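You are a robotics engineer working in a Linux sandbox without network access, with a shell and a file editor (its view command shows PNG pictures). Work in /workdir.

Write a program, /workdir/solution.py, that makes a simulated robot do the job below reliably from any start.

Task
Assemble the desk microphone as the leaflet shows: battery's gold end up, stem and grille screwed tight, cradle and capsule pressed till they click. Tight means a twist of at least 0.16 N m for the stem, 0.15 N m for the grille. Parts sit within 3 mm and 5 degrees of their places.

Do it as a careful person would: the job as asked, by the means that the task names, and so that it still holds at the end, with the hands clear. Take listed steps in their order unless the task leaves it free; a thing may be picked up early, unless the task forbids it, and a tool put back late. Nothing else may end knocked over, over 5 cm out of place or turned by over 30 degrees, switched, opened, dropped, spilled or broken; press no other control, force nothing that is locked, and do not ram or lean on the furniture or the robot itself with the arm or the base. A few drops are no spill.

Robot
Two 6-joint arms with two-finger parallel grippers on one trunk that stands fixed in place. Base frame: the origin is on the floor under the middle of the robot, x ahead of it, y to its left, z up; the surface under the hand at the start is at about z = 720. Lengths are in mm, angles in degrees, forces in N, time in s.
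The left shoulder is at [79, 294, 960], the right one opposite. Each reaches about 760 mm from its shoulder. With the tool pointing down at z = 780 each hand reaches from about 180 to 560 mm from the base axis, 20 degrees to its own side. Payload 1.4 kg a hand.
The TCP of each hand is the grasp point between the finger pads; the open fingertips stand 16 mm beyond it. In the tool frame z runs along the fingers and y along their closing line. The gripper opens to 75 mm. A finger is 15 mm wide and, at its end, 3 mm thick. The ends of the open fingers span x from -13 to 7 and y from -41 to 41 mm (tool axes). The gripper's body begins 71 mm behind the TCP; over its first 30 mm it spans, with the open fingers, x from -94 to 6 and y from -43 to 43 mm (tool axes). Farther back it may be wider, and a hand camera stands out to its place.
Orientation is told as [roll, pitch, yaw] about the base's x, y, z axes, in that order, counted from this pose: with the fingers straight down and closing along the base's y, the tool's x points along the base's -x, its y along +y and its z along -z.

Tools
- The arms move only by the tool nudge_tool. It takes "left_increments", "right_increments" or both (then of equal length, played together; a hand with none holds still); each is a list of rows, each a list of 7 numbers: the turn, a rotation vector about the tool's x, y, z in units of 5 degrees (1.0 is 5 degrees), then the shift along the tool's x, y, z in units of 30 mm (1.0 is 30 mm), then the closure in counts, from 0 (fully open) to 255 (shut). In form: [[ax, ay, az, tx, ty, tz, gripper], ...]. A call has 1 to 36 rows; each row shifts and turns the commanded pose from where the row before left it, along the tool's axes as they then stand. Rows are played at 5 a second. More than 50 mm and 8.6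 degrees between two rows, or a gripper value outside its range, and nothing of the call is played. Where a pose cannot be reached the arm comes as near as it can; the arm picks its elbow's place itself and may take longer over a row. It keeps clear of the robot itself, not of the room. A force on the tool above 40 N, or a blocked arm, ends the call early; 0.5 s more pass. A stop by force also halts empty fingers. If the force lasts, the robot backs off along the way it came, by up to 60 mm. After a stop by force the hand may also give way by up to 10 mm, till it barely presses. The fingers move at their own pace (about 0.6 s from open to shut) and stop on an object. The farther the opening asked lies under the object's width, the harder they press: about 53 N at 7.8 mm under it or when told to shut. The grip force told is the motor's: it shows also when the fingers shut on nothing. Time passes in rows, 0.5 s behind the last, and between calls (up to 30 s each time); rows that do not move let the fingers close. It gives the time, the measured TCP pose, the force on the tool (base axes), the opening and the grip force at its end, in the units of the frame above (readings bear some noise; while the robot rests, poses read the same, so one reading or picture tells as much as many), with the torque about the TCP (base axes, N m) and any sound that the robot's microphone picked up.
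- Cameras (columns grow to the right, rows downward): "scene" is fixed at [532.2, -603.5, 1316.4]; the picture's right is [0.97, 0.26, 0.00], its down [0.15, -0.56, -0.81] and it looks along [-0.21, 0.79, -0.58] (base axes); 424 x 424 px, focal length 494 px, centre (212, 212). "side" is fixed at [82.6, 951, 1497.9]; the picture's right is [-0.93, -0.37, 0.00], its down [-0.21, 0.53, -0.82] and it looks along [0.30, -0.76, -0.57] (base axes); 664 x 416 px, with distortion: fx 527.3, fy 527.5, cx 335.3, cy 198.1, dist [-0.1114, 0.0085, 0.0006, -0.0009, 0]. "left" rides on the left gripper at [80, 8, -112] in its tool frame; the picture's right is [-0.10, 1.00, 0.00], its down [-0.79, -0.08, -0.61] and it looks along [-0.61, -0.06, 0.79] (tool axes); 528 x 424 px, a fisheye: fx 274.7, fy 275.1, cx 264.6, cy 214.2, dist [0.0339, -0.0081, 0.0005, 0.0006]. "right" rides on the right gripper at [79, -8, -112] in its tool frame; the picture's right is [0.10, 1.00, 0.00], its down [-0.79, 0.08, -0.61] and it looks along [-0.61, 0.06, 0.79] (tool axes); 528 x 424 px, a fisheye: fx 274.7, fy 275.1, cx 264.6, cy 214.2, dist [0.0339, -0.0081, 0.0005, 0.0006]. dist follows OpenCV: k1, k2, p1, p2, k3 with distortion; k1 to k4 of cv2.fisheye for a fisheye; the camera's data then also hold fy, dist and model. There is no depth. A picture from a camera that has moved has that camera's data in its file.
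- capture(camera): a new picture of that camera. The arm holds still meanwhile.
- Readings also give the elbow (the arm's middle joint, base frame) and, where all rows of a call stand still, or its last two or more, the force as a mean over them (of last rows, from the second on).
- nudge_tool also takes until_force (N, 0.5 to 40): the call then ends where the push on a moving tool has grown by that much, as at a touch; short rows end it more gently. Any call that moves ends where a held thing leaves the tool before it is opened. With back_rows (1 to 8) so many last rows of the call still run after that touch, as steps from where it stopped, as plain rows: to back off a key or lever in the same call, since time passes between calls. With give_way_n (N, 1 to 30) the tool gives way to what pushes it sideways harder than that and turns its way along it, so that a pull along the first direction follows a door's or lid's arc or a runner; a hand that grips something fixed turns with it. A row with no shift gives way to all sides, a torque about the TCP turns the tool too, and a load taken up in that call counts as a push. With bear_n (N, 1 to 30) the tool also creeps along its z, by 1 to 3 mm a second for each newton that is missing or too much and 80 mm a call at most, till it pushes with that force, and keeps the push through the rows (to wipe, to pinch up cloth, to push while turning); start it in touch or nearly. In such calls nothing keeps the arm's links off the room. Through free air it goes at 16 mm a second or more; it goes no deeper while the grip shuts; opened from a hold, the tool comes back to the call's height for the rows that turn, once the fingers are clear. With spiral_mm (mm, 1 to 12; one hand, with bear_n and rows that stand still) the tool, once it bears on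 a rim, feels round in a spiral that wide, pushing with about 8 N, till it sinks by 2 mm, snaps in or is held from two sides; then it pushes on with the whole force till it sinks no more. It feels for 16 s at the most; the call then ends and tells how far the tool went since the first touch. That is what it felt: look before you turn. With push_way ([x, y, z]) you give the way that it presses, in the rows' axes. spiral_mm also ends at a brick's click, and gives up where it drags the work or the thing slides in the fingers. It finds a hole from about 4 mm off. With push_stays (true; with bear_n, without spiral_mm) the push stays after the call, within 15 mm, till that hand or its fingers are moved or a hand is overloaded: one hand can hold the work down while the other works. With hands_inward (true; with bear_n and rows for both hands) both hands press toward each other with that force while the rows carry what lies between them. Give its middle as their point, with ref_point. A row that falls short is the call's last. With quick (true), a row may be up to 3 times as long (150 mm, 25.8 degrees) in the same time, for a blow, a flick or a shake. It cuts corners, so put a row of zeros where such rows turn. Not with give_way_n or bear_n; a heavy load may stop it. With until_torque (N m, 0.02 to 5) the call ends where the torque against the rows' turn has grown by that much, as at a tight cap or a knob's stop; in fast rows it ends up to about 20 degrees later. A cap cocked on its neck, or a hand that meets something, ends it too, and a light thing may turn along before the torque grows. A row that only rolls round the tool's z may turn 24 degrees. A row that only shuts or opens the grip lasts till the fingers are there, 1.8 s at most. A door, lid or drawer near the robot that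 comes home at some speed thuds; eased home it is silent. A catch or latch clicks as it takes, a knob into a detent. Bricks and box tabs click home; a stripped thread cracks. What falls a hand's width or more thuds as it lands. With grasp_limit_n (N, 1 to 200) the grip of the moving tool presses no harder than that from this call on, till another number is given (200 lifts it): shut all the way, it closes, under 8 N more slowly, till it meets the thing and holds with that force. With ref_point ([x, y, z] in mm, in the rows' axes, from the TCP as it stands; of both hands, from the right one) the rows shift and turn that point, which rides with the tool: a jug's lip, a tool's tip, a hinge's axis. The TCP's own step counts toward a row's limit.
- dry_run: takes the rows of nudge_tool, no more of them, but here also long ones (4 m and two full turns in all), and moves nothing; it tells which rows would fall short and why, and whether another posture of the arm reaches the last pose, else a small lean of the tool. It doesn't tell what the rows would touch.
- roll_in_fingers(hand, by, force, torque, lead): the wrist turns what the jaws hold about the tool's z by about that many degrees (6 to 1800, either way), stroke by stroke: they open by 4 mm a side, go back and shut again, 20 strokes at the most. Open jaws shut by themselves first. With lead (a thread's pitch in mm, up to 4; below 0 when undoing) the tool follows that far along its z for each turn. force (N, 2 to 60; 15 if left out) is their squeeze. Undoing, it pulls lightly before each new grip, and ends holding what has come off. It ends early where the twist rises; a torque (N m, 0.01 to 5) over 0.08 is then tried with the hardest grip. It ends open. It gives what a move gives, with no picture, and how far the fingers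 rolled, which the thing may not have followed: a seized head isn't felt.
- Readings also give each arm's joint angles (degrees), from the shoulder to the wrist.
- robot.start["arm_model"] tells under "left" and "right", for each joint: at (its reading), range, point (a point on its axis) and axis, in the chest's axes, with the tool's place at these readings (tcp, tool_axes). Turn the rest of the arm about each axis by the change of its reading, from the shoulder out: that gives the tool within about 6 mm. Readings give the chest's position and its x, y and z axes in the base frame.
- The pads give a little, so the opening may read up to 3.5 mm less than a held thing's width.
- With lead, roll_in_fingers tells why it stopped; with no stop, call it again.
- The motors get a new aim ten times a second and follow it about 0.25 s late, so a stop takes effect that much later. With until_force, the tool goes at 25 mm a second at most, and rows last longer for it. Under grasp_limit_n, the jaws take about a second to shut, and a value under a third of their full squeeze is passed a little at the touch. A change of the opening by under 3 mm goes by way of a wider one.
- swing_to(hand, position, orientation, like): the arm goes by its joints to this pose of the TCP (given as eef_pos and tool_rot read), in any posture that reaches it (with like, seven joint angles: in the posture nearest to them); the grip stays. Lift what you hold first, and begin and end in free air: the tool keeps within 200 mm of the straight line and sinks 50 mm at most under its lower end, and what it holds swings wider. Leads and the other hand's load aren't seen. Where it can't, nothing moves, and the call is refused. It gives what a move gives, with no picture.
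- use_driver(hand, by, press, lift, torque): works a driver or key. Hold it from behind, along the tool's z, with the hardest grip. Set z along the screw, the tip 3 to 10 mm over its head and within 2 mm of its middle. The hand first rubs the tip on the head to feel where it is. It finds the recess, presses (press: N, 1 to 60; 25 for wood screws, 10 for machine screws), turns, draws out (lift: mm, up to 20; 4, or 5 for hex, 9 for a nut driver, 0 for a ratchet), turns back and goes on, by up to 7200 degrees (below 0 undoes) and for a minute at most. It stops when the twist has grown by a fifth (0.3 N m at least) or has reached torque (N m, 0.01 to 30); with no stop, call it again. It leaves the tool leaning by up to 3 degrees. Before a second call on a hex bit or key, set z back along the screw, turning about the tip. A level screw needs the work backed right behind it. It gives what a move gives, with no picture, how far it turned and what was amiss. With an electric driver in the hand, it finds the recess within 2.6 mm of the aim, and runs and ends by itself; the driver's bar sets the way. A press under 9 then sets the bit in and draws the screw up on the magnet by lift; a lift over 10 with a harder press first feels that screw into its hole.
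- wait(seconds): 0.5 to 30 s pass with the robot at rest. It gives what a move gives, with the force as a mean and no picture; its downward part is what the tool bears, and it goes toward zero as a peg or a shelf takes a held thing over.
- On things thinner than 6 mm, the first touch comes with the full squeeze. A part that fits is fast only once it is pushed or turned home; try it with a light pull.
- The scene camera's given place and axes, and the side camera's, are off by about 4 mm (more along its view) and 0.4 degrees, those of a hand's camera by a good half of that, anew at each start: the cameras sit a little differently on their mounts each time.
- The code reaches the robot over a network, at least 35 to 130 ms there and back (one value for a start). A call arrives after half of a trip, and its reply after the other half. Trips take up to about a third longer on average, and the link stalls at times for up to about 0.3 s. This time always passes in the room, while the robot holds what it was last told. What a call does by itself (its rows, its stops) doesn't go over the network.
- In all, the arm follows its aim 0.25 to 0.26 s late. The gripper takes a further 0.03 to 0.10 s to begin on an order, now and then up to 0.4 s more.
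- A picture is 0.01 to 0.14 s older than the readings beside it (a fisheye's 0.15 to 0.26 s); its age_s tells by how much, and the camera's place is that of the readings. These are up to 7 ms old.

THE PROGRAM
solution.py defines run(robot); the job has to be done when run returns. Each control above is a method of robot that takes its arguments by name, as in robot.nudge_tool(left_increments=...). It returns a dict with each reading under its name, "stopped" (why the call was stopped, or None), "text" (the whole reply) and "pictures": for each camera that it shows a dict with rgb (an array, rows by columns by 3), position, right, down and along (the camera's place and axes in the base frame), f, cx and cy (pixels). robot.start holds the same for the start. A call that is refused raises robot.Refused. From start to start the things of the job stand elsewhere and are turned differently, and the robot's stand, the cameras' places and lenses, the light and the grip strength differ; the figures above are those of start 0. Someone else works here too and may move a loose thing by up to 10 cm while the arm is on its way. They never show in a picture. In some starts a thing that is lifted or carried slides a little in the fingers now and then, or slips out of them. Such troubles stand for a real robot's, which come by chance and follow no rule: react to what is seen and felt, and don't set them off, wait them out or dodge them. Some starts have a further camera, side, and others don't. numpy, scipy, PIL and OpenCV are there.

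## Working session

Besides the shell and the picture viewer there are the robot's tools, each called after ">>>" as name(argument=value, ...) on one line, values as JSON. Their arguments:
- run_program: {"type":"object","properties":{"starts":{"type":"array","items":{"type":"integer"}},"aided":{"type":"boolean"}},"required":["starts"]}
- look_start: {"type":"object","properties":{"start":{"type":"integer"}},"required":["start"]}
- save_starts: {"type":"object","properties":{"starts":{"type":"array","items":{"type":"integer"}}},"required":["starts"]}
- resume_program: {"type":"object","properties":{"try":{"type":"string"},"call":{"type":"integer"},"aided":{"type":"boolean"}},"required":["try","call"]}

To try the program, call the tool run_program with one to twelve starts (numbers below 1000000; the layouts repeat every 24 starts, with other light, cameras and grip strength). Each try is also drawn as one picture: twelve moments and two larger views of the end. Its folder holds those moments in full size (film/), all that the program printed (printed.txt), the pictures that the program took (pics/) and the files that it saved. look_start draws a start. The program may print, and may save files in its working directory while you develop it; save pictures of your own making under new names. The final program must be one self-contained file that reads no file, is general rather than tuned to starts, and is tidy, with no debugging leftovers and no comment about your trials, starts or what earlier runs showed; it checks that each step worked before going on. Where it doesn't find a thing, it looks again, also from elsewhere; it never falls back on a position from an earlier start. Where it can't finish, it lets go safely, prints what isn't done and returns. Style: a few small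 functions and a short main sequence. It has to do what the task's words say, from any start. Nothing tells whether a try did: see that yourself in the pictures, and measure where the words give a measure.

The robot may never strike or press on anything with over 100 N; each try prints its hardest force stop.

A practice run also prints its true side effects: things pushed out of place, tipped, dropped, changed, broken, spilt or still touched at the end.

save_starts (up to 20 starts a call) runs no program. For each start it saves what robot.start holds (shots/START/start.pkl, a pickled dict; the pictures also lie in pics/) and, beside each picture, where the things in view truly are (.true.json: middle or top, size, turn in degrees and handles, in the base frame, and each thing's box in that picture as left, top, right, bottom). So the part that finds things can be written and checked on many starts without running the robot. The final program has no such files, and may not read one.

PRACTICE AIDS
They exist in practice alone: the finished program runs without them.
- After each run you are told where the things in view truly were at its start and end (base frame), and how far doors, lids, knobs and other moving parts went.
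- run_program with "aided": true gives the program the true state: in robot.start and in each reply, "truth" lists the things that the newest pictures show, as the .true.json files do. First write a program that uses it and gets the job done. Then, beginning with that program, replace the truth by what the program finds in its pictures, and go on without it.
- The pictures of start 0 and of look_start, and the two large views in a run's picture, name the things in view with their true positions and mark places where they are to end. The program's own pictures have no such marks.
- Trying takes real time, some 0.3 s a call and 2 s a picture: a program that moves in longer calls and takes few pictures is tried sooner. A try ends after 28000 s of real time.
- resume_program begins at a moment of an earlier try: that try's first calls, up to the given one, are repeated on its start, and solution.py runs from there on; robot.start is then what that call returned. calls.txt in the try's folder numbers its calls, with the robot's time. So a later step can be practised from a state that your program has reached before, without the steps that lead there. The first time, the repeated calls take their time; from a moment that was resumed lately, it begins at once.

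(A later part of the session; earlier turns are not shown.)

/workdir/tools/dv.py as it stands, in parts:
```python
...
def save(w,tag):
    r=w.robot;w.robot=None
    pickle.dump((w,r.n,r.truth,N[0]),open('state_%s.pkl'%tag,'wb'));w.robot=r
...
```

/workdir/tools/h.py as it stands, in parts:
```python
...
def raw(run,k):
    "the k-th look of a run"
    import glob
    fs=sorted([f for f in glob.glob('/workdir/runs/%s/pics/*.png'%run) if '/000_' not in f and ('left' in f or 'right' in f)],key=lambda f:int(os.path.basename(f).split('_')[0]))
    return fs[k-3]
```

```bash
cd /workdir; cat src/e_find.py src/f_world.py src/g_plan.py
```

```text
# -------------------------------------------------------------------------------- finding

def patch(materials, points):
    """Points that show one of these materials, with the way that they face."""
    points = np.array(points, float)
    return materials.split(), points, np.broadcast_to(Z, points.shape)


def cap(materials, z, *radii):
    return patch(materials, np.vstack([ring(radius, z, count=12) for radius in radii]))


def wall(materials, radius, *heights):
    points = np.vstack([ring(radius, z, count=8) for z in heights])
    return materials.split(), points, points * (1, 1, 0) / radius


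def on_sheet(across, up):
    return [SHEET[0] + a * (SHEET[1] - SHEET[0]) + u * (SHEET[3] - SHEET[0]) for a in across for u in up]


PATCHES = {                                   # the first two serve the coarse search
    "foot": [patch("dark", np.vstack([oblong(-44, 44, -56, 56, PLATE, 12)[::2], ring(28, PLATE, count=10)])),
             patch("table", [row[:3] for ends in itertools.pairwise(oblong(-62, 62, -74, 74, 9)[[0, 5, 10, 15, 0]])
                             for row in along(*ends, 25)]),
             patch("black", oblong(-3, 3, SOCKET - 1.5, SOCKET + 1.5, PLATE)[::5])],
    "holder": [patch("white", [(x, y, 16.2) for x in (-80, -50, -35, -20, 20, 32) for y in (-12, 12)]),
               patch("table", [(x, y, 8) for x in (-95, -55, -25, 5, 47) for y in (-30, 30)] + [(-98, 0, 8), (50, 0, 8)]),
               patch("dark black", np.vstack([ring(2, 21, count=4), ring(3, 16.2, (-66, 0), 4)]))],
    "leaflet": [patch("white steel", on_sheet(np.linspace(0.02, 0.98, 16), [0.02])),
                patch("table", [(x, -68, 0) for x in np.linspace(-200, 200, 16)]),
                patch("white steel", on_sheet([0.02, 0.98], [0.02, 0.05, 0.08, 0.11])),
                patch("table", on_sheet([-0.02, 1.02], [0, 0.02, 0.04, 0.06]))],
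    "body": [wall("blue", 20.9, 10, 25, 40), cap("steel", 71, 16), cap("table blue", 71, 26)],
    "cradle": [cap("dark black", 41, 10, 23), cap("table", 27, 38), wall("cord black", 26.7, 20, 33)],
    "grille": [cap("steel", 47, 7, 16), cap("table mirror", 47, 27), wall("mirror", 22, 12, 30)],
    "sleeve": [cap("orange", 32, 6, 13), wall("orange", 17.4, 8, 20), cap("table orange", 32, 22)],
    "capsule": [cap("dark", 32, 3, 7), wall("gold", 12.9, 8, 20), cap("table gold", 32, 17)],
    "battery": [cap("gold", 48.7, 4.5), wall("green", 6.9, 8, 17, 26), cap("table gold green", 48.7, 11)],
    "stem": [cap("steel", 36, 9.5), cap("table mirror", 36, 17), wall("mirror", 13, 10, 22)],
}
NEEDED = {"foot": 1.42, "holder": 1.3, "leaflet": 1.1, "body": 1.2, "cradle": 1.3, "grille": 1.27,
          "sleeve": 1.2, "capsule": 1.25, "battery": 1.1, "stem": 1.23}       # the rating that counts as a find
LEEWAY = np.array([1.5, 1.5, 2.5, 1, 1, 1.5])  # how far a find by colours may be from the edges' fit


def likeness(patches, poses, camera, picture, others=()):
    """How well the picture's colours fit the patches at these poses (0 to 1)."""
    views, shares = inv(camera.pose) @ poses, []
    eyes = inv(views)[..., None, :3, 3]
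    for materials, points, normals in patches:
        pixels = picture.project(carry(views, points))
        weights = (((eyes - points) * normals).sum(-1) / norm(eyes - points)).clip(0) * picture.shows(pixels)
        if others:
            weights *= ~hidden(carry(poses, points), camera, others)
        fits = np.max([picture.materials[name][picture.index(pixels)] for name in materials], axis=0)
        doubt = 0.05 * len(points)
        shares.append(((weights * fits).sum(-1) + 0.3 * doubt) / (weights.sum(-1) + doubt))
    return np.prod(shares, axis=0) ** (1 / len(shares))


def candidates(body, poses, camera, picture):
    """The few poses near these at which the body's colours fit best."""
    patches = PATCHES[body.name][:4 if body.name == "leaflet" else 2]
    scores = likeness(patches, poses, camera, picture)
    for _ in range(5):
        if not len(scores) or scores.max() < 0.45:
            break
        pose = poses[scores.argmax()]
        scores[(norm(poses[:, :3, 3] - pose[:3, 3]) < 25) & (poses[:, :3, 0] @ pose[:3, 0] > 0.8)] = 0
        for width in (3, 1.5):
            tries = pose @ frame(*np.split(RANDOM.normal(0, width, (150, 6)) * body.freedom, 2, axis=1))
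            pose = tries[likeness(patches, tries, camera, picture).argmax()]
        yield pose


def rating(body, pose, camera, picture, others):
    """How well colours and edges fit the body near a pose (0 to 2), and what share of it is in view."""
    kept, (body.parent, body.local) = (body.parent, body.local), (None, pose)
    sighting = Sighting(body, camera, picture, [body, *others])
    if len(sighting.points) >= 14:
        sighting.search(LEEWAY)
        fit = pose @ frame(*np.split(sighting.step, 2))
        sighting.score += likeness(PATCHES[body.name], fit, camera, picture, others)
    body.parent, body.local = kept
    return sighting.score, sighting.share


def best_fit(body, poses, camera, picture, others):
    """The best rating of the body near any of these poses, and that pose."""
    found = [(rating(body, pose, camera, picture, others)[0], pose) for pose in candidates(body, poses, camera, picture)]
    return max(found, key=lambda pair: pair[0], default=(0, None))


def poses_in_view(body, camera, picture, others):
    """Poses all over the table at which the picture might show the body."""
    yaws = {"foot": range(0, 360, 15), "holder": range(-165, 0, 15)}.get(body.name, [0])
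    places = table_grid(10 if body.freedom[5] else 5).reshape(-1, 3)
    first = PATCHES[body.name][0]
    places = places[likeness([first], frame(places), camera, picture) > (0.15 if body.freedom[5] else 0.31)]
    middles = places + first[1][:, 2].mean() * Z
    keep = picture.shows(picture.project(carry(inv(camera.pose), middles))) & ~hidden(middles, camera, others)
    for other in others:
        keep &= other.shape.distance(carry(inv(other.pose), places + 15 * Z)) > 4
    return frame(places[keep, None], np.outer(yaws, Z)).reshape(-1, 4, 4)


def table_grid(step):
    return np.moveaxis(np.mgrid[130:790:step, -460:500:step, TABLE_Z:TABLE_Z + 1], 0, -1)[:, :, 0]


# ---------------------------------------------------------------------------------- world

CELL = 8
CELLS = table_grid(CELL)


class World:
    """All that is known: the arms, the things, and where the table is bare."""

    def __init__(self, robot):
        self.robot, self.estimate, self.clicks = robot, Filter(), 0
        self.things = {name: Body(name, SHAPES[name], self.estimate) for name in (*PATCHES, "shield")}
        self.things["next leaflet"] = Body("leaflet", SHAPES["leaflet"], self.estimate)
        self.arms = [Arm(side, self) for side in ("left", "right")]
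        self.bare, self.from_clutter = np.zeros(CELLS.shape[:2]), np.full(CELLS.shape[:2], 100.0)
        self.take(robot.start)

    @property
    def known(self):
        return [body for body in self.things.values() if body.known]

    def listen(self, reply):
        self.clicks += any(line.startswith("heard") and "snap" in line for line in reply["text"].splitlines())
        return reply

    def take(self, reply):
        self.listen(reply)
        for arm in self.arms:
            arm.take(reply)

    def clearance(self, points, ignored=()):
        """The points' distance from the table, the robot's platform and the things."""
        gaps = np.minimum(points[..., 2] - TABLE_Z, PLATFORM.distance(points) + 8)
        for body in self.known:
            if body not in ignored:
                gaps = np.minimum(gaps, body.shape.distance(carry(inv(body.pose), points)))
        return gaps

    def look(self, arm, data=None):
        """Corrects the estimate by a picture from the arm's camera; paper is too soft for that."""
        picture = Picture(data or self.listen(self.robot.capture(camera=arm.side))["pictures"][arm.side])
        rigid = [body for body in self.known if body.name != "leaflet"]
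        return picture, absorb(self.estimate, arm.camera, picture, arm.hand[:2] + rigid,
                               arm.hand + arm.other.hand + self.known)

    def survey(self, arm, data=None):
        """Looks, and searches the picture for all that is unknown or not where it was."""
        picture, sightings = self.look(arm, data)
        for key, body in self.things.items():
            if body.name == "leaflet":
                self.search_leaflet(body, -550 * (key != "leaflet"), arm, picture)
            elif body.parent is None and body.name in PATCHES:
                self.search(body, arm, picture)
        self.map_table(arm, picture)
        return picture, sightings

    def search(self, body, arm, picture):
        others = arm.hand + arm.other.hand + [other for other in self.known if other.root is not body]
        riders = [other for other in self.known if other.parent and other.root.name == body.name == "foot"]
        view, needed = (arm.camera, picture, others + riders), NEEDED[body.name]
        present, share = rating(body, body.pose, *view) if body.known else (0, 1)
        if present > needed - 0.15:
            return
        best, pose = best_fit(body, poses_in_view(body, arm.camera, picture, others), *view)
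        self.log(body, present, best, pose, share)
        if best > needed + 0.1 * (share < 0.5):
            body.put(None, pose, body.freedom * (50, 50, 0, 0, 0, 20))
            absorb(self.estimate, arm.camera, picture, [body], [body, *others, *riders], LEEWAY)
            if body.name == "holder" and not self.things["shield"].known:
                self.things["shield"].put(body, frame(4 * Z), (0.5, 0.5, 0.3, 2.5, 2.5, 3))
        elif share > 0.7 and present < needed - 0.45:
            body.known = False

    def search_leaflet(self, body, aside, arm, picture):
        """The leaflets stand side by side behind the holder."""
        holder = self.things["holder"]
        if holder.known:
            view = arm.camera, picture, arm.hand + [other for other in self.known if other is not body]
            places = np.mgrid[aside:aside + 260:10, 110:210:6, -12:13:3].reshape(3, -1).T
            best, pose = best_fit(body, holder.pose @ frame(places * (1, 1, 0), places * Z), *view)
            present = rating(body, body.pose, *view)[0] if body.known else 0
            self.log(body, present, best, pose, 1)
            if best > max(NEEDED["leaflet"], present + 0.1, min(body.rated, 1.45)):
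                body.put(holder, inv(holder.pose) @ pose, np.zeros(6))
                body.rated = best

    def log(self, *a):
        pass

    def map_table(self, arm, picture):
        """Notes where the picture shows bare table (up to 1) and where something else (down to -1)."""
        points = carry(inv(arm.camera.pose), CELLS)
        pixels = picture.project(points)
        seen = picture.shows(pixels) & (norm(points) < 1.6 * (arm.camera.pose[2, 3] - TABLE_Z))
        seen[seen] = ~hidden(CELLS[seen], arm.camera, arm.hand + self.known)
        green = np.maximum(picture.materials["table"], picture.materials["mirror"])[picture.index(pixels)] > 0.15
        self.bare[seen] = (self.bare + np.where(green, 1, -0.6))[seen].clip(-1, 1)
        self.bare[self.clearance(CELLS + 25 * Z) < 14] = 0
        self.from_clutter = CELL * distance_transform_edt(cv2.blur(self.bare, (2, 2)) > -0.5)

    def clutter_gaps(self, points):
        """The points' distance from what lies on the table unknown, taken as 30 mm high."""
        cells = np.rint((points - CELLS[0, 0])[..., :2] / CELL).clip(0, np.array(self.bare.shape) - 1).astype(int)
        return np.hypot(self.from_clutter[cells[..., 0], cells[..., 1]], (points[..., 2] - TABLE_Z - 30).clip(0))

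    def bare_spots(self, count):
        """Some roomy places on the table, where both arms reach well."""
        free = CELL * distance_transform_edt(self.bare > 0)
        free = np.minimum(free, self.clearance(CELLS + 70 * Z))
        merits = (free.clip(0, 70) - 0.1 * norm(CELLS - (400, 0, TABLE_Z)) + RANDOM.uniform(0, 10, free.shape))[free > 35]
        return CELLS[free > 35][np.argsort(-merits)[:count * 5:5]]

    def outlook(self, point):
        """An arm and a pose from which its camera has a good view of a place on the table."""
        options = []
        for arm in self.arms:
            turns, pitches = np.mgrid[-60:61:15, -10:51:10].reshape(2, -1)
            radial = np.degrees(np.arctan2(*(point - arm.kin.mount)[1::-1]))
            poses = stance(point, radial / 2 + turns, pitches) @ frame(np.outer(-215 - abs(pitches), Z))
            room = arm.room(poses, arm.width, beside=(arm.other.rest, 75)).clip(0, 0.6)
            merits = room - abs(pitches - 15) / 150 - abs(turns) / 300 + RANDOM.uniform(0, 0.2, len(room))
            options += [(merit, arm, pose) for merit, pose in zip(merits[room > 0.3], poses[room > 0.3])]
        return max(options, key=lambda option: option[0], default=(0, None, None))[1:]


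# ------------------------------------------------------------------------------- planning

# A part's width between the pads, the height at which it is held and the squeeze (N); what it goes
# onto; and the heights of its underside as it meets that, as it is let go, and at the end.
Part = namedtuple("Part", "width grip squeeze mate entry rest seat")
PARTS = {
    "stem": Part(26, 21, 45, "foot", 30, 24.4, 18),
    "cradle": Part(53.4, 25, 200, "stem", 66, 54, 54),
    "body": Part(41.8, 42, 200, "cradle", 95, 71, 71),
    "battery": Part(13.8, 39, 45, "body", 142, 114, 105),
    "capsule": Part(25.8, 19, 200, "body", 156, 136, 136),
    "sleeve": Part(34.8, 17, 15, "capsule", 174, 142, 142),
    "grille": Part(44, 28, 45, "body", 174, 136.5, 133),
    "shield": Part(7.6, 150, 200, "foot", 17.5, 4, 4),
}
CLICKING = "cradle", "capsule"
HOVER, LIFT = 45, 25                          # how far from a grip the open hand waits, and a load
SPARE = 12                                    # how much wider than a part the fingers open
PITCHES = (-42, -35, -25, -12, 0, 12, 22, 32, 40, 46, 51, 57)
Grip = namedtuple("Grip", "local width cost")  # the tool's pose in a part's frame
Strokes = namedtuple("Strokes", "merit arm pitch first last")


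def grip_at(height, pitch, heading=0, lead=8):
    """A grip on a part's axis, which crosses the fingers so far beyond the TCP."""
    return stance(height * Z, heading, pitch) @ frame(-lead * Z)


def grips_of(name):
    """The ways to hold a part, the best first, and the turns about its axis that make no difference."""
    part, turns = PARTS[name], np.arange(0, 360, 5)
    grips = [Grip(grip_at(part.grip + rise, pitch, 0, lead), part.width, abs(pitch - 5) / 150 + rise / 30)
             for pitch in PITCHES for rise, lead in ((0, 8), (6, 8), (10, 12))[:2 + (pitch > 45)]
             if part.grip + rise <= SHAPES[name].height - 3]
    if name == "shield":
        turns = (0, 180)
        grips += [Grip(frame(146 * Z) @ spin(Y, roll) @ grip_at(0, pitch, 90, 4), 60, 0.1 + np.hypot(pitch, roll) / 150)
                  for pitch in PITCHES for roll in (-30, -15, 0, 15, 30)]
    return sorted(grips, key=lambda grip: grip.cost), spin(Z, turns)


def seat_of(world, name, height):
    """A part's pose at a height over its place, upright on the axis of what it goes onto."""
    foot, mate = world.things["foot"], world.things[PARTS[name].mate]
    if mate is foot:
        return foot.pose @ frame((0, SOCKET if name == "shield" else STUD, height))
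    top = (inv(foot.pose) @ mate.pose @ frame(mate.shape.height * Z))[:2, 3]
    return foot.pose @ frame((*top, height))


def ways_out(arm, body, tools, width, beside=None):
    """For each pose of a grip, the room on the open fingers' best straight way out, and that way."""
    back, across = -tools[:, :3, 2], tools[:, :3, 1]
    up = Z - across * across[:, 2:]
    ways = np.array([back, back + up, up])
    ways /= norm(ways)[..., None]
    poses = frame(np.multiply.outer((HOVER / 2, HOVER), ways)) @ tools
    room = arm.room(poses, width + SPARE, [body], beside or (arm.other.rest, 75)).min(0)
    best = (room.clip(None, 0.6) - [[0], [0.01], [0.02]]).argmax(0), np.arange(len(tools))
    return room[best], ways[best]


def best_pose(arm, body, poses, grip, lift):
    """Which of the body's poses leaves the arm most room to come, grip and lift, and that room."""
    tools = poses @ grip.local
    room = arm.room(raised(tools, np.array([[0], [lift]])), grip.width + SPARE, [body], (arm.other.rest, 75)).min(0)
    good = room > max(0, 0.5 * room.max())
    if good.any():
        room[good] = np.minimum(room[good], ways_out(arm, body, tools[good], grip.width)[0])
        room[~good] = room[~good].clip(None, 0)
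    merits = room + (0.1 * (np.roll(room, 2) + np.roll(room, -2)) if len(room) > 2 else 0)
    merits = merits + 0.0005 * arm.kin.slack(tools).clip(0, 60) - 0.0005 * abs(arm.kin.solve(tools)[:, 5])
    return merits.argmax(), room[merits.argmax()]


def plan_grip(world, body, seats=(), lift=0):
    """The arm and the grip with most room both at the body and at one of the seats."""
    (grips, turns), best = grips_of(body.name), (0, None, None)
    for grip, arm in itertools.product(grips, world.arms):
        if best[0] < 1 - grip.cost:
            turn, room = best_pose(arm, body, body.pose @ turns, grip, LIFT)
            if room > 0 and len(seats):
                room = min(room, best_pose(arm, body, (seats[:, None] @ turns).reshape(-1, 4, 4), grip, lift)[1])
            merit = np.interp(room, (0, 0.6, 1), (0, 0.9, 1)) * (1 - grip.cost)
            if merit > best[0]:
                best = merit, arm, grip._replace(local=turns[turn] @ grip.local)
    return best


def plan_strokes(body, arms, height, longest, beside=None):
    """The arm, and its pitch and headings, for the best strokes round the body."""
    options, headings = [Strokes(0, None, 0, 0, 0)], np.arange(200, -201, -5)
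    for arm, pitch in itertools.product(arms, (0, 10, 20, 30, 40, 50)):
        tools = frame(body.pose[:3, 3]) @ grip_at(height, pitch, headings)
        room = arm.room(tools, PARTS[body.name].width + SPARE, [body], beside or (arm.other.rest, 75))
        for first in np.flatnonzero(room > 0.15):
            least = np.minimum.accumulate(room[first:first + longest // 5 + 1])
            merits = (least.clip(0, 0.6) + least / 50) * np.sqrt(np.arange(len(least))) * (least > 0.15) * (1 - pitch / 80)
            options.append(Strokes(merits.max(), arm, pitch, headings[first], headings[first + merits.argmax()]))
    return max(options, key=lambda strokes: strokes.merit)


def plan_steadying(world, body, grille):
    """An arm and a low grip on the body that leave the other arm room for strokes round the grille."""
    best, axis = (0, None, None, None), frame(body.pose[:3, 3])
    for arm, heading in itertools.product(world.arms, range(-100, 101, 10)):
        grip = Grip(grip_at(33, 72, heading, 11), PARTS["body"].width, 0)
        room = best_pose(arm, body, axis[None], grip, 0)[1]
        if room > 0.1:
            strokes = plan_strokes(grille, [arm.other], 33, 45, (axis @ grip.local, grip.width))
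            if min(room, 0.6) * strokes.merit > best[0]:
                best = min(room, 0.6) * strokes.merit, arm, grip._replace(local=inv(body.pose) @ axis @ grip.local), strokes
    return best
```

```bash
cd /workdir; cat src/h_job.py; cat tools/dv.py; cat tools/lg.sh; cat tools/build.sh; cat tools/ed.py
```

```text
# ------------------------------------------------------------------------------- handling

LOOKOUTS = [np.array((x, y, TABLE_Z)) for x in (330, 470, 610) for y in (0, 220, -220)]
SLIDE = np.array([2.5, 0.2, 2.5, 0.3, 4, 0.3])  # how far a thing may have slid between the pads


def height_of(body):
    return body.pose[2, 3] - TABLE_Z


def find(world, needed):
    """Looks round till all that matters is known, first where a lost thing last stood."""
    def missing():
        loose = [world.things[name] for name in PATCHES if name not in ("holder", "leaflet")]
        if world.things["shield"].root is not world.things["foot"]:
            loose += [world.things["holder"], world.things["leaflet"]]
        return [body for body in loose if not body.known]

    for sweep in range(2):
        for place in [body.pose[:3, 3] for body in missing() if body.pose[2, 3]] + LOOKOUTS:
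            arm, pose = world.outlook(place) if missing() else (None, None)
            if arm:
                arm.other.travel(arm.other.rest)
                arm.travel(pose)
                world.survey(arm)
        lost = [body.name for body in (needed, needed.root, world.things["foot"]) if not body.known]
        if not lost:
            return
    raise Trouble(f"the {lost[0]} is nowhere to be seen")


def check_on(arm, body):
    """Looks whether the body is still where it was, and searches for all that isn't."""
    before = body.pose
    arm.world.survey(arm)
    if not body.root.known or norm(body.pose[:3, 3] - before[:3, 3]) > 15:
        raise Trouble(f"the {body.root.name} isn't where it was")


def reach(arm, body, grip, beside=None):
    """Brings the open fingers round a body, correcting their way by pictures."""
    way = ways_out(arm, body, (body.pose @ grip.local)[None], grip.width, beside)[1][0]
    arm.set_grip(grip.width + SPARE)
    arm.travel(frame(HOVER * way) @ body.pose @ grip.local)
    check_on(arm, body)
    arm.grip, arm.retreat = grip, frame(HOVER * way) @ body.pose @ grip.local
    arm.creep(frame(16 * way) @ body.pose @ grip.local, -way, pace=20, near=8)
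    if not getattr(arm.world.look(arm)[1].get(body), "seen", False):
        check_on(arm, body)
    arm.creep(body.pose @ grip.local, -way)
    if norm((inv(body.pose @ grip.local) @ arm.pose)[:3, 3]) > 4:
        raise Trouble(f"the fingers don't get round the {body.name}")


def shut(arm, squeeze):
    arm.set_grip(0, grasp_limit_n=squeeze)
    if not arm.gripping:
        raise Trouble("the fingers haven't got hold of it")


def take_hold(arm, body):
    """Grips the body, which then rides between the pads."""
    shut(arm, PARTS[body.name].squeeze)
    miss = inv(arm.pose) @ body.pose @ arm.grip.local
    body.put(arm.kin, frame(miss[:3, 3] * (1, 0, 1), turn_of(miss) * Y) @ inv(arm.grip.local), np.zeros(6))
    body.slacken((0.8, 0.3, 0.6, 0.5, 0.5, 0.5))
    arm.held = body


def let_go(arm, parent, pose, spread):
    """Opens the fingers, leaving what they held at this pose on its parent."""
    arm.ease()
    way = ways_out(arm, arm.held, arm.pose[None], arm.grip.width)[1][0]
    arm.held.put(parent, inv(parent.pose) @ pose if parent else pose, spread)
    arm.held, arm.retreat = None, frame(HOVER * way) @ arm.pose
    withdraw(arm)


def withdraw(arm):
    """Takes the hand back to where it last waited; a load that has slipped out counts as lost."""
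    if arm.held and not arm.gripping:
        arm.held.put(None, frame((*arm.pose[:2, 3], TABLE_Z)), np.zeros(6))
        arm.held.known, arm.held = False, None
    if arm.retreat is not None:
        goal, arm.retreat = arm.retreat, None
        if not arm.held:
            arm.ease()
            arm.set_grip(arm.grip.width + SPARE)
        arm.line(between(arm.pose, goal, [0.25])[0])
        arm.line(goal)


def pick(world, body):
    """Lifts a part with a grip that also suits its place. Returns the arm."""
    part = PARTS[body.name]
    _, arm, grip = plan_grip(world, body, seat_of(world, body.name, part.rest)[None], part.entry - part.rest + LIFT)
    if arm is None:
        raise Trouble(f"there is no room to take the {body.name} to its place")
    arm.other.travel(arm.other.rest)
    reach(arm, body, grip)
    take_hold(arm, body)
    arm.retreat = raised(arm.pose, LIFT)
    withdraw(arm)
    if not arm.held:
        raise Trouble("it slipped out")
    world.look(arm)
    return arm


def place(world, arm):
    """Carries the held part over its place, lowers it onto its mate and lets go."""
    body, foot = arm.held, world.things["foot"]
    part, turns = PARTS[body.name], grips_of(body.name)[1]
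    mate, grip = world.things[part.mate], arm.grip._replace(local=inv(body.local))
    turn, room = best_pose(arm, body, seat_of(world, body.name, part.rest) @ turns, grip, part.entry - part.rest + LIFT)
    if room <= 0:
        set_down(world, arm)
        raise Trouble("this grip doesn't suit its place")
    aside = frame(RANDOM.normal(0, 0.4 * min(body.tries, 2), 3) * (1, 1, 0))

    def tool_at(height):
        return aside @ seat_of(world, body.name, height) @ turns[turn] @ inv(body.local)

    arm.other.travel(arm.other.rest)
    arm.travel(tool_at(part.entry + LIFT))
    body.slacken(SLIDE)
    check_on(arm, mate)
    arm.retreat = tool_at(part.entry + LIFT)
    for above in (14, 6):
        arm.creep(tool_at(part.entry + above), -Z, near=2)
        body.slacken(SLIDE / 4)
        world.look(arm)
    body.tries += 1
    lower(arm, tool_at)
    foot.slacken_own((1, 1, 0, 0, 0, 1))
    if height_of(body) > part.entry - 0.4 * (part.entry - part.rest):
        raise Trouble("it doesn't go in")
    drop = max(height_of(body) - part.rest, 0) / 2 + (part.rest - part.seat) * (body.name == "battery")
    let_go(arm, mate, seat_of(world, body.name, max(height_of(body), part.rest) - drop) @ turns[turn],
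           (0.3, 0.3, 1.5 + drop / 2, 0.5, 0.5, 0))
    world.look(arm)


def is_home(world, body, height):
    """Whether a part is down at a height, and has clicked if it should."""
    return height_of(body) < height and (body.name not in CLICKING or world.clicks > 0)


def lower(arm, tool_at):
    """Lowers the held part, and pushes it harder once it has entered its mate."""
    body, part = arm.held, PARTS[arm.held.name]
    goal = tool_at(part.rest - 5 * (body.name != "battery"))
    arm.press(goal, 6)
    if height_of(body) < part.entry - 3:
        arm.press(goal, 16, lambda: is_home(arm.world, body, part.rest + 1))


def set_down(world, arm):
    """Stands the held part on a bare spot, or the shield back in its holder."""
    body, holder = arm.held, world.things["holder"]
    spots = frame(world.bare_spots(6)) if body.name != "shield" else holder.pose[None] @ frame(4 * Z)
    poses = (spots[:, None] @ grips_of(body.name)[1]).reshape(-1, 4, 4)
    index, room = best_pose(arm, body, poses, arm.grip._replace(local=inv(body.local)), LIFT) if len(poses) else (0, 0)
    if room <= 0:
        raise Trouble(f"there is no room to set the {body.name} down")
    arm.travel(raised(poses[index], LIFT) @ inv(body.local))
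    body.slacken(SLIDE)
    world.look(arm)
    arm.creep(raised(poses[index], -3) @ inv(body.local), -Z)
    if body.name == "shield":
        let_go(arm, holder, poses[index], (0.5, 0.5, 0.3, 2.5, 2.5, 3))
    else:
        let_go(arm, None, poses[index], 2 * body.freedom)
    world.look(arm)


# ------------------------------------------------------------------------------ fastening

def press_home(world, body):
    """Presses a part that isn't yet down on its seat, or hasn't clicked where it should."""
    part = PARTS[body.name]
    if not is_home(world, body, part.seat + 2):
        _, arm, grip = plan_grip(world, body)
        if arm is None:
            raise Trouble("there is no room to press it")
        arm.other.travel(arm.other.rest)
        reach(arm, body, grip)
        shut(arm, part.squeeze)
        arm.press(raised(body.pose, part.seat - 6 - height_of(body)) @ grip.local, 20)
        body.slacken_own((0.3, 0.3, height_of(body) - part.seat + 1, 0.5, 0.5, 0))
        withdraw(arm)
        world.look(arm)
        if not is_home(world, body, part.seat + 2):
            raise Trouble("it isn't home")


def stroke(arm, body, strokes, height, slow, press):
    """Grips, turns clockwise and opens. Returns the angle turned and whether the twist stopped it."""
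    def tools(first, last, pace, level):
        headings = np.linspace(first, last, int(abs(last - first) / pace) + 2)[1:]
        return frame((*body.pose[:2, 3], level)) @ grip_at(0, strokes.pitch, headings)

    shut(arm, 200 if slow else 30)
    start = arm.pose
    last = max(strokes.last, strokes.first - 50) if slow else strokes.last
    level = (arm.pose @ frame(8 * Z))[2, 3]
    stopped = arm.follow(tools(strokes.first, last, 1.5 if slow else 6.5, level), bear_n=press,
                         push_way=(-arm.pose[2, :3]).tolist(), until_torque=0.35 if slow else 0.2)
    turned = -turn_of(arm.pose @ inv(start))[2]
    arm.ease()
    arm.set_grip(arm.grip.width + SPARE)
    body.root.slacken_own((0.7, 0.7, 0, 0, 0, 1))
    body.slacken_own((0.1, 0.1, 0.7, 0.2, 0.2, 0))
    if not (slow and stopped):
        arm.follow(tools(strokes.first - turned, strokes.first, 7.5, body.pose[2, 3] + height))
    return turned, stopped


def screw(world, body, strokes, height, angle, beside=None):
    """Turns a part stroke by stroke, by an angle at most. Returns whether it has come tight."""
    arm, slow, tight = strokes.arm, beside is not None, False
    if arm is None:
        raise Trouble("there is no room to turn it")
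    local = inv(body.pose) @ frame(body.pose[:3, 3]) @ grip_at(height, strokes.pitch, strokes.first)
    reach(arm, body, Grip(local, PARTS[body.name].width, 0), beside)
    while angle > 0 and not tight:
        turned, stopped = stroke(arm, body, strokes, height, slow, 14 if slow and not beside else 4)
        angle, tight, slow = angle - max(turned, 20), slow and stopped, stopped or beside is not None
        world.look(arm)
    arm.retreat = frame(HOVER * ways_out(arm, body, arm.pose[None], arm.grip.width, beside)[1][0]) @ arm.pose
    withdraw(arm)
    return tight


def screw_alone(world, body, angle):
    strokes = plan_strokes(body, world.arms, PARTS[body.name].grip + 2, 170)
    if strokes.arm:
        strokes.arm.other.travel(strokes.arm.other.rest)
    return screw(world, body, strokes, PARTS[body.name].grip + 2, angle)


def screw_stem(world, stem):
    if not screw_alone(world, stem, 2600) or height_of(stem) > PARTS["stem"].seat + 2:
        raise Trouble("it hasn't come tight on its seat")


def screw_grille(world, grille):
    """Runs the grille down, and tightens it while the other hand keeps the body from turning."""
    body = world.things["body"]
    screw_alone(world, grille, 400 * (height_of(grille) - PARTS["grille"].seat))
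    _, arm, grip, strokes = plan_steadying(world, body, grille)
    if arm is None:
        raise Trouble("there is no room for two hands")
    arm.other.travel(arm.other.rest)
    reach(arm, body, grip)
    shut(arm, 200)
    body.slacken_own((0.3, 0.3, 0.3, 1, 1, 0))
    tight = screw(world, grille, strokes, 33, 600, (arm.pose, arm.width))
    arm.other.travel(arm.other.rest)
    withdraw(arm)
    body.slacken_own((0.3, 0.3, 0.3, 1, 1, 0))
    world.look(arm)
    if not tight or height_of(grille) > PARTS["grille"].seat + 2:
        raise Trouble("it hasn't come tight on its seat")


# -------------------------------------------------------------------------------- the job

def fit(world, body):
    """Puts a part in its place and fastens it, trying again from wherever a try has left it."""
    world.clicks = 0
    for _ in range(8):
        try:
            find(world, body)
            if body.root is not world.things["foot"]:
                place(world, next((arm for arm in world.arms if arm.held), None) or pick(world, body))
            return {"stem": screw_stem, "grille": screw_grille}.get(body.name, press_home)(world, body)
        except (Trouble, world.robot.Refused) as trouble:
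            print(f"{body.name}: {trouble}")
            for arm in sorted(world.arms, key=lambda arm: -arm.pose[2, 3]):
                withdraw(arm)
    raise Trouble(f"the {body.name} can't be fitted")


def clear_hands(world):
    """Sets down what is still held and takes both hands away."""
    for arm in world.arms:
        try:
            withdraw(arm)
            if arm.held:
                set_down(world, arm)
            arm.travel(arm.rest)
        except (Trouble, world.robot.Refused) as trouble:
            print(f"The {arm.side} hand stays where it is: {trouble}")


def run(robot):
    world, left = World(robot), list(PARTS)
    try:
        for arm in world.arms:
            world.survey(arm, robot.start["pictures"][arm.side])
        while left:
            fit(world, world.things[left[0]])
            left.pop(0)
    except (Trouble, robot.Refused) as trouble:
        print(f"Stopped: {trouble}")
    clear_hands(world)
    print(f"Not done: {', '.join(left)}" if left else "The microphone is assembled.")
# dev wrapper: logging and saved states round mic.run
from h import *
import traceback
VERB=int(os.environ.get('VERB',1))
def tr(w,n):
    t=w.robot.truth.get(NAMES[n])
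    return None if t is None else np.array([*t['centre'][:2],t['foot_top_z'][0]-720,t['yaw'],t['tilt']])
def wrap(obj,name,before=None,after=None):
    f=getattr(obj,name)
    def g(*a,**k):
        if before: before(*a,**k)
        r=f(*a,**k)
        if after: after(r,*a,**k)
        return r
    setattr(obj,name,g)
N=[0]
def P(w,*a): print('%3d'%w.robot.n,*a,flush=True)
def hd(p):
    return 'p%.0f h%.0f'%(np.degrees(np.arcsin(-p[2,0])),np.degrees(np.arctan2(-p[0,1],p[1,1])))
def rel(w,n):
    "true and estimated offset of a part from its axis on the foot, in base axes"
    f,t=tr(w,'foot'),tr(w,n)
    if f is None or t is None: return ''
    F=frame([f[0],f[1],720],[0,0,f[3]]);b=w.things[n];y=SOCKET if n=='shield' else STUD
    c=w.robot.truth[NAMES[n]]['centre']
    e=b.pose@frame([0,0,b.shape.height/2]);E=(e-w.things['foot'].pose@frame([0,y,0]))[:3,3]
    return 'true %s z%.0f tilt%.0f yaw%.0f | est %s z%.1f tilt%.0f'%(np.array(c[:2])-(F@frame([0,y,0]))[:2,3],t[2],t[4],t[3],E[:2],height_of(b),np.degrees(np.arccos(min(1,b.pose[2,2]))))
CUR=['stem']
def looked(r,w,arm,data=None):
    pic,S=r;N[0]+=1;show(pic,S).save('o%03d.jpg'%N[0],quality=88)
    n=CUR[0];b=w.things[n];s=S.get(b)
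    t=tr(w,n);near=b.known and t is not None and norm((b.pose-w.things['foot'].pose)[:2,3])<60
    P(w,' look%d %s'%(N[0],arm.side[0]),'%s %.2f/%.2f%s'%(n[:4],s.score,s.quality,'' if s.seen else '!') if s else '-','miss:'+','.join(k.name[:4] for k,g in S.items() if not g.seen and k is not b),
      rel(w,n) if near else 'true %s est %s'%(t,b.pose[:3,3]-[0,0,720]) if b.known else '')
def save(w,tag):
    r=w.robot;w.robot=None
    pickle.dump((w,r.n,r.truth,N[0]),open('state_%s.pkl'%tag,'wb'));w.robot=r
def install():
    wrap(World,'look',after=looked)
    def log(w,body,present,best,pose,share):
        if body.name!='leaflet' and (body.known and share>.7 or best>NEEDED[body.name]) and (w.robot.n or body.known): P(w,'  search',body.name,'known' if body.known else '','present %.2f share %.2f best %.2f'%(present,share,best),pose[:2,3] if pose is not None else '',tr(w,body.name))
    World.log=log
    def fit0(w,b): CUR[0]=b.name;save(w,b.name);P(w,'=====',b.name,'t=%.0f'%w.robot.last.get('t',0),'foot',tr(w,'foot'))
    wrap(mic,'fit',before=fit0)
    wrap(mic,'plan_grip',after=lambda r,w,b,*a:P(w,'plan %.2f'%r[0],r[1] and r[1].side,r[1] and hd(b.pose@r[2].local)+' z%.0f w%.0f'%(r[2].local[2,3],r[2].width)))
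    wrap(mic,'reach',after=lambda r,a,b,g,*k:P(a.world,'reached',a.side[0],hd(a.pose),(inv(b.pose@g.local)@a.pose)[:3,3],turn_of(inv(b.pose@g.local)@a.pose),'push %.1f'%a.push))
    def tk(r,a,b): P(a.world,'held w%.1f'%a.width)
    wrap(mic,'take_hold',after=tk)
    def scr(w,b,s,h,angle,beside=None): save(w,'screw_%s%d'%(b.name,beside is not None));P(w,'screw',s.arm and s.arm.side,'p%d %d..%d angle %.0f'%(s.pitch,s.first,s.last,angle))
    wrap(mic,'screw',before=scr)
    wrap(mic,'stroke',after=lambda r,a,b,s,h,slow,press:P(a.world,' stroke',slow*'slow','%.0f'%r[0],r[1]*'STOP',LAST[0],'foot',tr(a.world,'foot'),'body %s'%tr(a.world,'body')[3:] if b.name=='grille' else ''))
    def played(r,a,steps,**k):
        l=a.world.robot.last
        if 'until_torque' in k: LAST[0]='T%s F%s'%(np.array(l[a.side+'_torque'])*100,np.array(l[a.side+'_force']))
        if LOW[0]: LOW.append('%.1f/%.0f'%(height_of(a.held) if a.held else a.pose[2,3]-720,a.push))
    wrap(Arm,'play',after=played)
    def low0(*a): LOW[:]=[1]
    def low1(r,a,g): P(a.world,'lower',hd(a.pose),*LOW[1:],'off',(a.pose-g(0))[:2,3]);LOW[:]=[0]
    wrap(mic,'lower',low0,low1)
LAST=[''];LOW=[0]
def final(w):
    w.robot.capture(camera='scene')
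    for n in PARTS: print('END',n,rel(w,n))
    g,b,s,f=[tr(w,n) for n in('grille','body','stem','foot')]
    if all(x is not None for x in(g,b,s,f)): print('END grille-body %.0f stem-foot %.0f'%((g[3]-b[3])%360,(s[3]-f[3])%360))
def logged(f):
    def g(*a,**k):
        out=sys.stdout;sys.stdout=open('log.txt','w',buffering=1)
        try: f(*a,**k)
        except Exception: traceback.print_exc(file=sys.stdout)
        sys.stdout=out
    return g
@logged
def whole(robot):
    install();W=[];wrap(World,'__init__',after=lambda r,w,rb:W.append(w));t0=time.time()
    mic.run(Rec(robot))
    if W[0].robot.truth: final(W[0])
    print('calls',W[0].robot.n,'looks',N[0],'real %.0f'%(time.time()-t0))
def restore(robot,run,tag):
    import glob
    install();w,n,truth,N[0]=pickle.load(open(glob.glob('/workdir/runs/%s/state_%s.pkl'%(run,tag))[0],'rb'))
    w.robot=Rec(robot);w.robot.n=n;w.robot.truth=truth
    for b in w.things.values(): b.shape=SHAPES[b.name]
    return w
@logged
def go_on(robot,run,tag,upto=None):
    w=restore(robot,run,tag);names=list(PARTS);first=tag.replace('screw_','').rstrip('01')
    try:
        for n in names[names.index(first):names.index(upto)+1 if upto else None]: mic.fit(w,w.things[n])
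    except Trouble as e: print('Stopped',e)
    clear_hands(w);final(w)
# usage: lg.sh rundir [from-part [to-part]]   (short log: no stroke looks)
cd /workdir; awk -v a="$2" -v b="$3" '/=====/{ if (a!="" && $0 ~ a) on=1; if (b!="" && $0 ~ b) on=0 } (a==""||on){print}' runs/$1/log.txt | sed 's/ miss: / /; s/  */ /g; s/\[ /[/g; s/ \]/]/g; s/\.\([] ]\)/\1/g; s/; the commanded pose is now the measured one//' | cut -c1-${W:-190}
cd /workdir; cat src/[a-z]_*.py > tools/mic.py
import glob
def sub(a,b):
    fs=[f for f in sorted(glob.glob('/workdir/src/*.py')) if a in open(f).read()]
    assert len(fs)==1 and open(fs[0]).read().count(a)==1,(a,fs)
    s=open(fs[0]).read(); open(fs[0],'w').write(s.replace(a,b))
```

```bash
cd /workdir; cat tools/h.py; ls tools; ls runs | tail -8; sh tools/lg.sh 034_start4 shield | head -60
```

```text
# dev harness
import sys,os,pickle,time; sys.path.insert(0,'/workdir/tools')
from mic import *
import mic
from PIL import Image
np.set_printoptions(precision=1,suppress=True,linewidth=220)
NAMES={'foot':'cast foot','holder':'pop shield','sleeve':'foam sleeve','body':'microphone body','cradle':'shock cradle','grille':'grille','shield':'pop shield','stem':'stem','capsule':'capsule','battery':'battery','leaflet':'leaflet','next leaflet':'leaflet2'}
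def true_pose(truth,n):
    t=truth[NAMES[n]];return frame([*t['centre'][:2],724 if n=='shield' else 720],[0,0,t['yaw']])
def note(T,things):
    for t in things:
        n=t['name']
        if n=='leaflet' and t['centre'][1]>330: n='leaflet2'
        T[n]=t
    return T
def show(pic,S,s=2):
    im=cv2.resize(pic.data['rgb'],None,fx=s,fy=s,interpolation=cv2.INTER_CUBIC)
    for b,g in S.items():
        for u in g.linearise()[0]: cv2.circle(im,(int((u[0]+.5)*s*16-8),int((u[1]+.5)*s*16-8)),12,(255,0,255) if g.seen else (255,255,0),-1,cv2.LINE_AA,4)
    return Image.fromarray(im)
def extra(r):
    return [l for l in r['text'].split('\n') if not l.startswith(('stops so far','left_','right_','chest','left joints','right joints','truth','t:'))]
class Rec:
    def __init__(s,robot): s._r=robot; s.start=robot.start; s.Refused=robot.Refused; s.n=0; s.last=robot.start; s.truth=note({},robot.start.get('truth',[]))
    def __getattr__(s,k):
        if k.startswith('_'): raise AttributeError(k)
        def f(**a):
            r=getattr(s._r,k)(**a); s.n+=1; note(s.truth,r.get('truth',[]));s.last=r
            if k=='capture':
                if 'heard' in r['text']: print('  [%d] in capture'%s.n,r['text'][:200])
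            elif extra(r): print('  [%d]'%s.n,' / '.join(extra(r))[:200])
            return r
        return f
def init(w,T):
    for n,b in w.things.items():
        if not b.known and NAMES[n] in T: b.put(None,true_pose(T,n),[1,1,0,0,0,1*(b.name in('foot','holder','shield','leaflet'))])
class Fake:
    def __init__(s,st): s.start=st; s.Refused=Exception
def raw(run,k):
    "the k-th look of a run"
    import glob
    fs=sorted([f for f in glob.glob('/workdir/runs/%s/pics/*.png'%run) if '/000_' not in f and ('left' in f or 'right' in f)],key=lambda f:int(os.path.basename(f).split('_')[0]))
    return fs[k-3]
__pycache__
ba.py
build.sh
c1.py
c2.py
c3.py
c4.py
c5.py
c6.py
c7.py
c8.py
dev.py
dv.py
ed.py
h.py
kin.py
last.sh
ld.py
lg.sh
m.py
mic.py
mic_old.py
mont.py
p1.py
p2.py
p3.py
replay.py
summ.py
sv.py
t1.py
t10.py
t11.py
t12.py
t13.py
t14.py
t15.py
t16.py
t17.py
t18.py
t19.py
t2.py
t3.py
t4.py
t5.py
t6.py
t7.py
t8.py
t9.py
vis.py
031_start23
031_start4
032_start23
032_start4
033_start23
034_start23
034_start4
035_start4
476 ===== shield t=0 foot [352 -30 0 -29 0]
476 plan 0.95 left p12 h-88 z158 w8
 [478] left hand out of reach, approached as far as the arm can: row 2 (row 2: the arm would meet the robot's body; short by 18.0 mm and 0.0 degrees)
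 [479] left hand out of reach, approached as far as the arm can: row 1 (row 1: the arm would meet the robot's body; short by 7.0 mm and 4.0 degrees)
480 look81 l shie 0.76/0.75 true [450 91 4 -90 0] est [444.2 104.6 4.2]
481 look82 l shie 0.76/0.73 true [450 91 4 -90 0] est [444.2 104.6 4.2]
shield: the fingers don't get round the shield
484 plan 0.95 left p12 h-88 z158 w8
487 look83 l shie 0.77/0.59 miss:foot,body,crad,gril,stem true [450 91 4 -90 0] est [444.2 104.5 4.2]
487 search foot known present 0.84 share 0.58 best 1.46 [371.2 -6.9] [373 -18 0 -38 0]
491 look84 l shie 0.73/0.48 true [450 91 4 -90 0] est [444.2 104.4 4.2]
495 reached l p12 h-89 [-0.3 -0.4 0.8] [0 0 0.1] push 0.7
496 held w6.2
499 look85 l shie 0.73/0.58 true [447 92 29 -91 0] est [441.5 106 29.8]
501 look86 l shie 0.73/0.62 true [-2.4 -4.4] z45 tilt1 yaw-38 | est [3 -8.3] z45.7 tilt7
504 look87 l shie 0.63/0.48 true [-6.4 6.6] z29 tilt7 yaw-39 | est [-2.5 3.1] z30.4 tilt2
508 look88 l shie 0.67/0.54 true [-4.4 3.6] z20 tilt5 yaw-39 | est [-0.7 0.9] z21.8 tilt1
513 lower p8 h-36 19.0/2 17.7/3 17.4/3 17.0/4 16.4/7 off [0.5 -0.3]
shield: it doesn't go in
516 look89 l shie 0.65/0.63 true [-8.4 5.6] z31 tilt8 yaw-38 | est [-4.6 1.5] z34.5 tilt4
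518 look90 l shie 0.65/0.58 true [-4.4 3.6] z23 tilt5 yaw-38 | est [-2 0.6] z27.3 tilt1
520 look91 l shie 0.66/0.59 true [-3.4 2.6] z22 tilt4 yaw-39 | est [-0.3 -0.6] z25.9 tilt0
526 lower p9 h-36 22.2/-0 21.3/-0 19.7/3 19.3/1 18.9/3 18.7/7 off [0.2 -0.2]
shield: it doesn't go in
530 look92 l shie 0.70/0.63 true [-5.4 2.6] z36 tilt5 yaw-39 | est [-1.4 -0.5] z40.9 tilt1
530 search holder known present 1.12 share 1.00 best 1.08 [450.6 114.7] [339 -52 36 -39 5]
535 look93 l shie 0.68/0.69 true [-7.4 2.6] z22 tilt6 yaw-39 | est [-4.9 0.3] z29.7 tilt2
538 look94 l shie 0.63/0.69 true [-3.4 2.6] z16 tilt4 yaw-39 | est [-1.3 1] z24.1 tilt0
542 lower p9 h-37 24.0/3 23.9/3 23.3/4 23.2/7 off [0.2 0.7]
shield: it doesn't go in
545 look95 l shie 0.67/0.61 true [-6.4 3.6] z26 tilt7 yaw-38 | est [-4.7 2.5] z36.0 tilt2
545 search holder known present 1.12 share 1.00 best 0.62 [387.6 119.5] [338 -51 26 -38 7]
547 look96 l shie 0.67/0.68 true [-5.4 1.6] z19 tilt6 yaw-39 | est [-4.1 0.2] z30.0 tilt1
556 look97 l shie 0.68/0.70 true [-3.4 -0.4] z16 tilt4 yaw-39 | est [-1.8 -0.6] z27.2 tilt0
557 lower p9 h-37 27.0/8 off [-0.4 -0.8]
shield: it doesn't go in
561 look98 l shie 0.64/0.72 true [-0.4 1.6] z26 tilt6 yaw-39 | est [0 2] z37.8 tilt1
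561 search holder known present 1.13 share 1.00 best 1.14 [450.4 112.3] [344 -53 26 -39 6]
564 look99 l shie 0.64/0.73 true [0.6 1.6] z17 tilt6 yaw-39 | est [0.1 2.6] z31.2 tilt1
577 look100 l shie 0.64/0.57 true [3.6 -2.4] z15 tilt6 yaw-39 | est [5.1 -2.9] z29.3 tilt1
577 lower p9 h-36 off [3 -1.7]
shield: it doesn't go in
581 look101 l shie 0.63/0.53 true [-8.4 10.6] z14 tilt10 yaw-39 | est [-6 7.7] z29.4 tilt3
582 look102 l shie 0.61/0.53 miss:body true [-8.4 10.6] z14 tilt10 yaw-39 | est [-5.9 7.8] z29.3 tilt3
594 look103 l shie 0.66/0.59 true [-2.4 0.6] z14 tilt10 yaw-39 | est [2.7 -3.1] z27.1 tilt2
594 lower p8 h-36 off [2.1 -2.6]
shield: it doesn't go in
598 look104 l shie 0.64/0.50 true [-11.4 11.6] z20 tilt14 yaw-39 | est [-10.2 9.5] z33.3 tilt7
598 search holder known present 1.14 share 1.00 best 0.68 [532.5 -97.5] [333 -43 20 -39 14]
599 look105 l shie 0.62/0.58 miss:body,crad true [-11.4 10.6] z19 tilt13 yaw-39 | est [-10.8 10] z33.9 tilt8
608 look106 l shie 0.68/0.68 true [-0.4 -0.4] z15 tilt6 yaw-39 | est [0.5 0] z27.2 tilt0
608 lower p13 h-36 off [1.3 -1]
shield: it doesn't go in
Stopped: the shield can't be fitted
612 look107 l shie 0.78/0.71 true [448 91 17 -91 6] est [443.1 112 31.8]
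619 look108 l shie 0.40/0.34! true [452 -12 -4 9 100] est [445 104.2 4]
Not done: shield
END stem true [-0.1 -0.1] z18 tilt0 yaw153 | est [0.2 0] z18.1 tilt0
END cradle true [-0.1 -0.1] z54 tilt0 yaw-34 | est [-0 0.1] z55.0 tilt0
END body true [-1.1 -0.1] z71 tilt0 yaw-58 | est [-0.8 -0] z69.8 tilt0
```

View /workdir/start0/pics/000_scene.png

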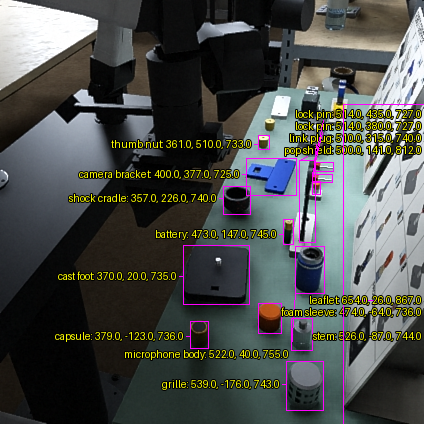

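```bash
cd /workdir; cat > /tmp/v1.py <<'E'
from h import *
ims=[]
for k in (84,85,86,88):
    im=Image.open(raw('034_start4',k)).convert('RGB')
    ims.append(im.crop((200,120,330,424)).resize((390,912),Image.BICUBIC))
W=Image.new('RGB',(390*4,912))
for i,im in enumerate(ims): W.paste(im,(390*i,0))
W.save('/tmp/a.png')
E
cd tools; python /tmp/v1.py 2>&1 || PYTHONPATH=/workdir/tools python /tmp/v1.py
```

```text
Traceback (most recent call last):
  File "/tmp/v1.py", line 1, in <module>
    from h import *
ModuleNotFoundError: No module named 'h'Traceback (most recent call last):
  File "/tmp/v1.py", line 1, in <module>
    from h import *
  File "/workdir/tools/h.py", line 3, in <module>
    from mic import *
  File "/workdir/tools/mic.py", line 11, in <module>
    import cv2
ModuleNotFoundError: No module named 'cv2'
```

View /tmp/a.png

```text
The path /tmp/a.png does not exist. Please provide a valid path.
```

```bash
cd /workdir; echo $PYTHONPATH; which python python3; PYTHONPATH=$PYTHONPATH:/workdir/tools python /tmp/v1.py; cat > /usr/local/bin/py <<'E'
#!/bin/sh
PYTHONPATH=$PYTHONPATH:/workdir/tools OMP_NUM_THREADS=1 OPENBLAS_NUM_THREADS=1 exec python "$@"
E
chmod +x /usr/local/bin/py; ls -la /usr/local/bin/py
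```

```text
/bin/python
/bin/python3bash: /usr/local/bin/py: No such file or directory
chmod: cannot access '/usr/local/bin/py': No such file or directory
ls: cannot access '/usr/local/bin/py': No such file or directory
```

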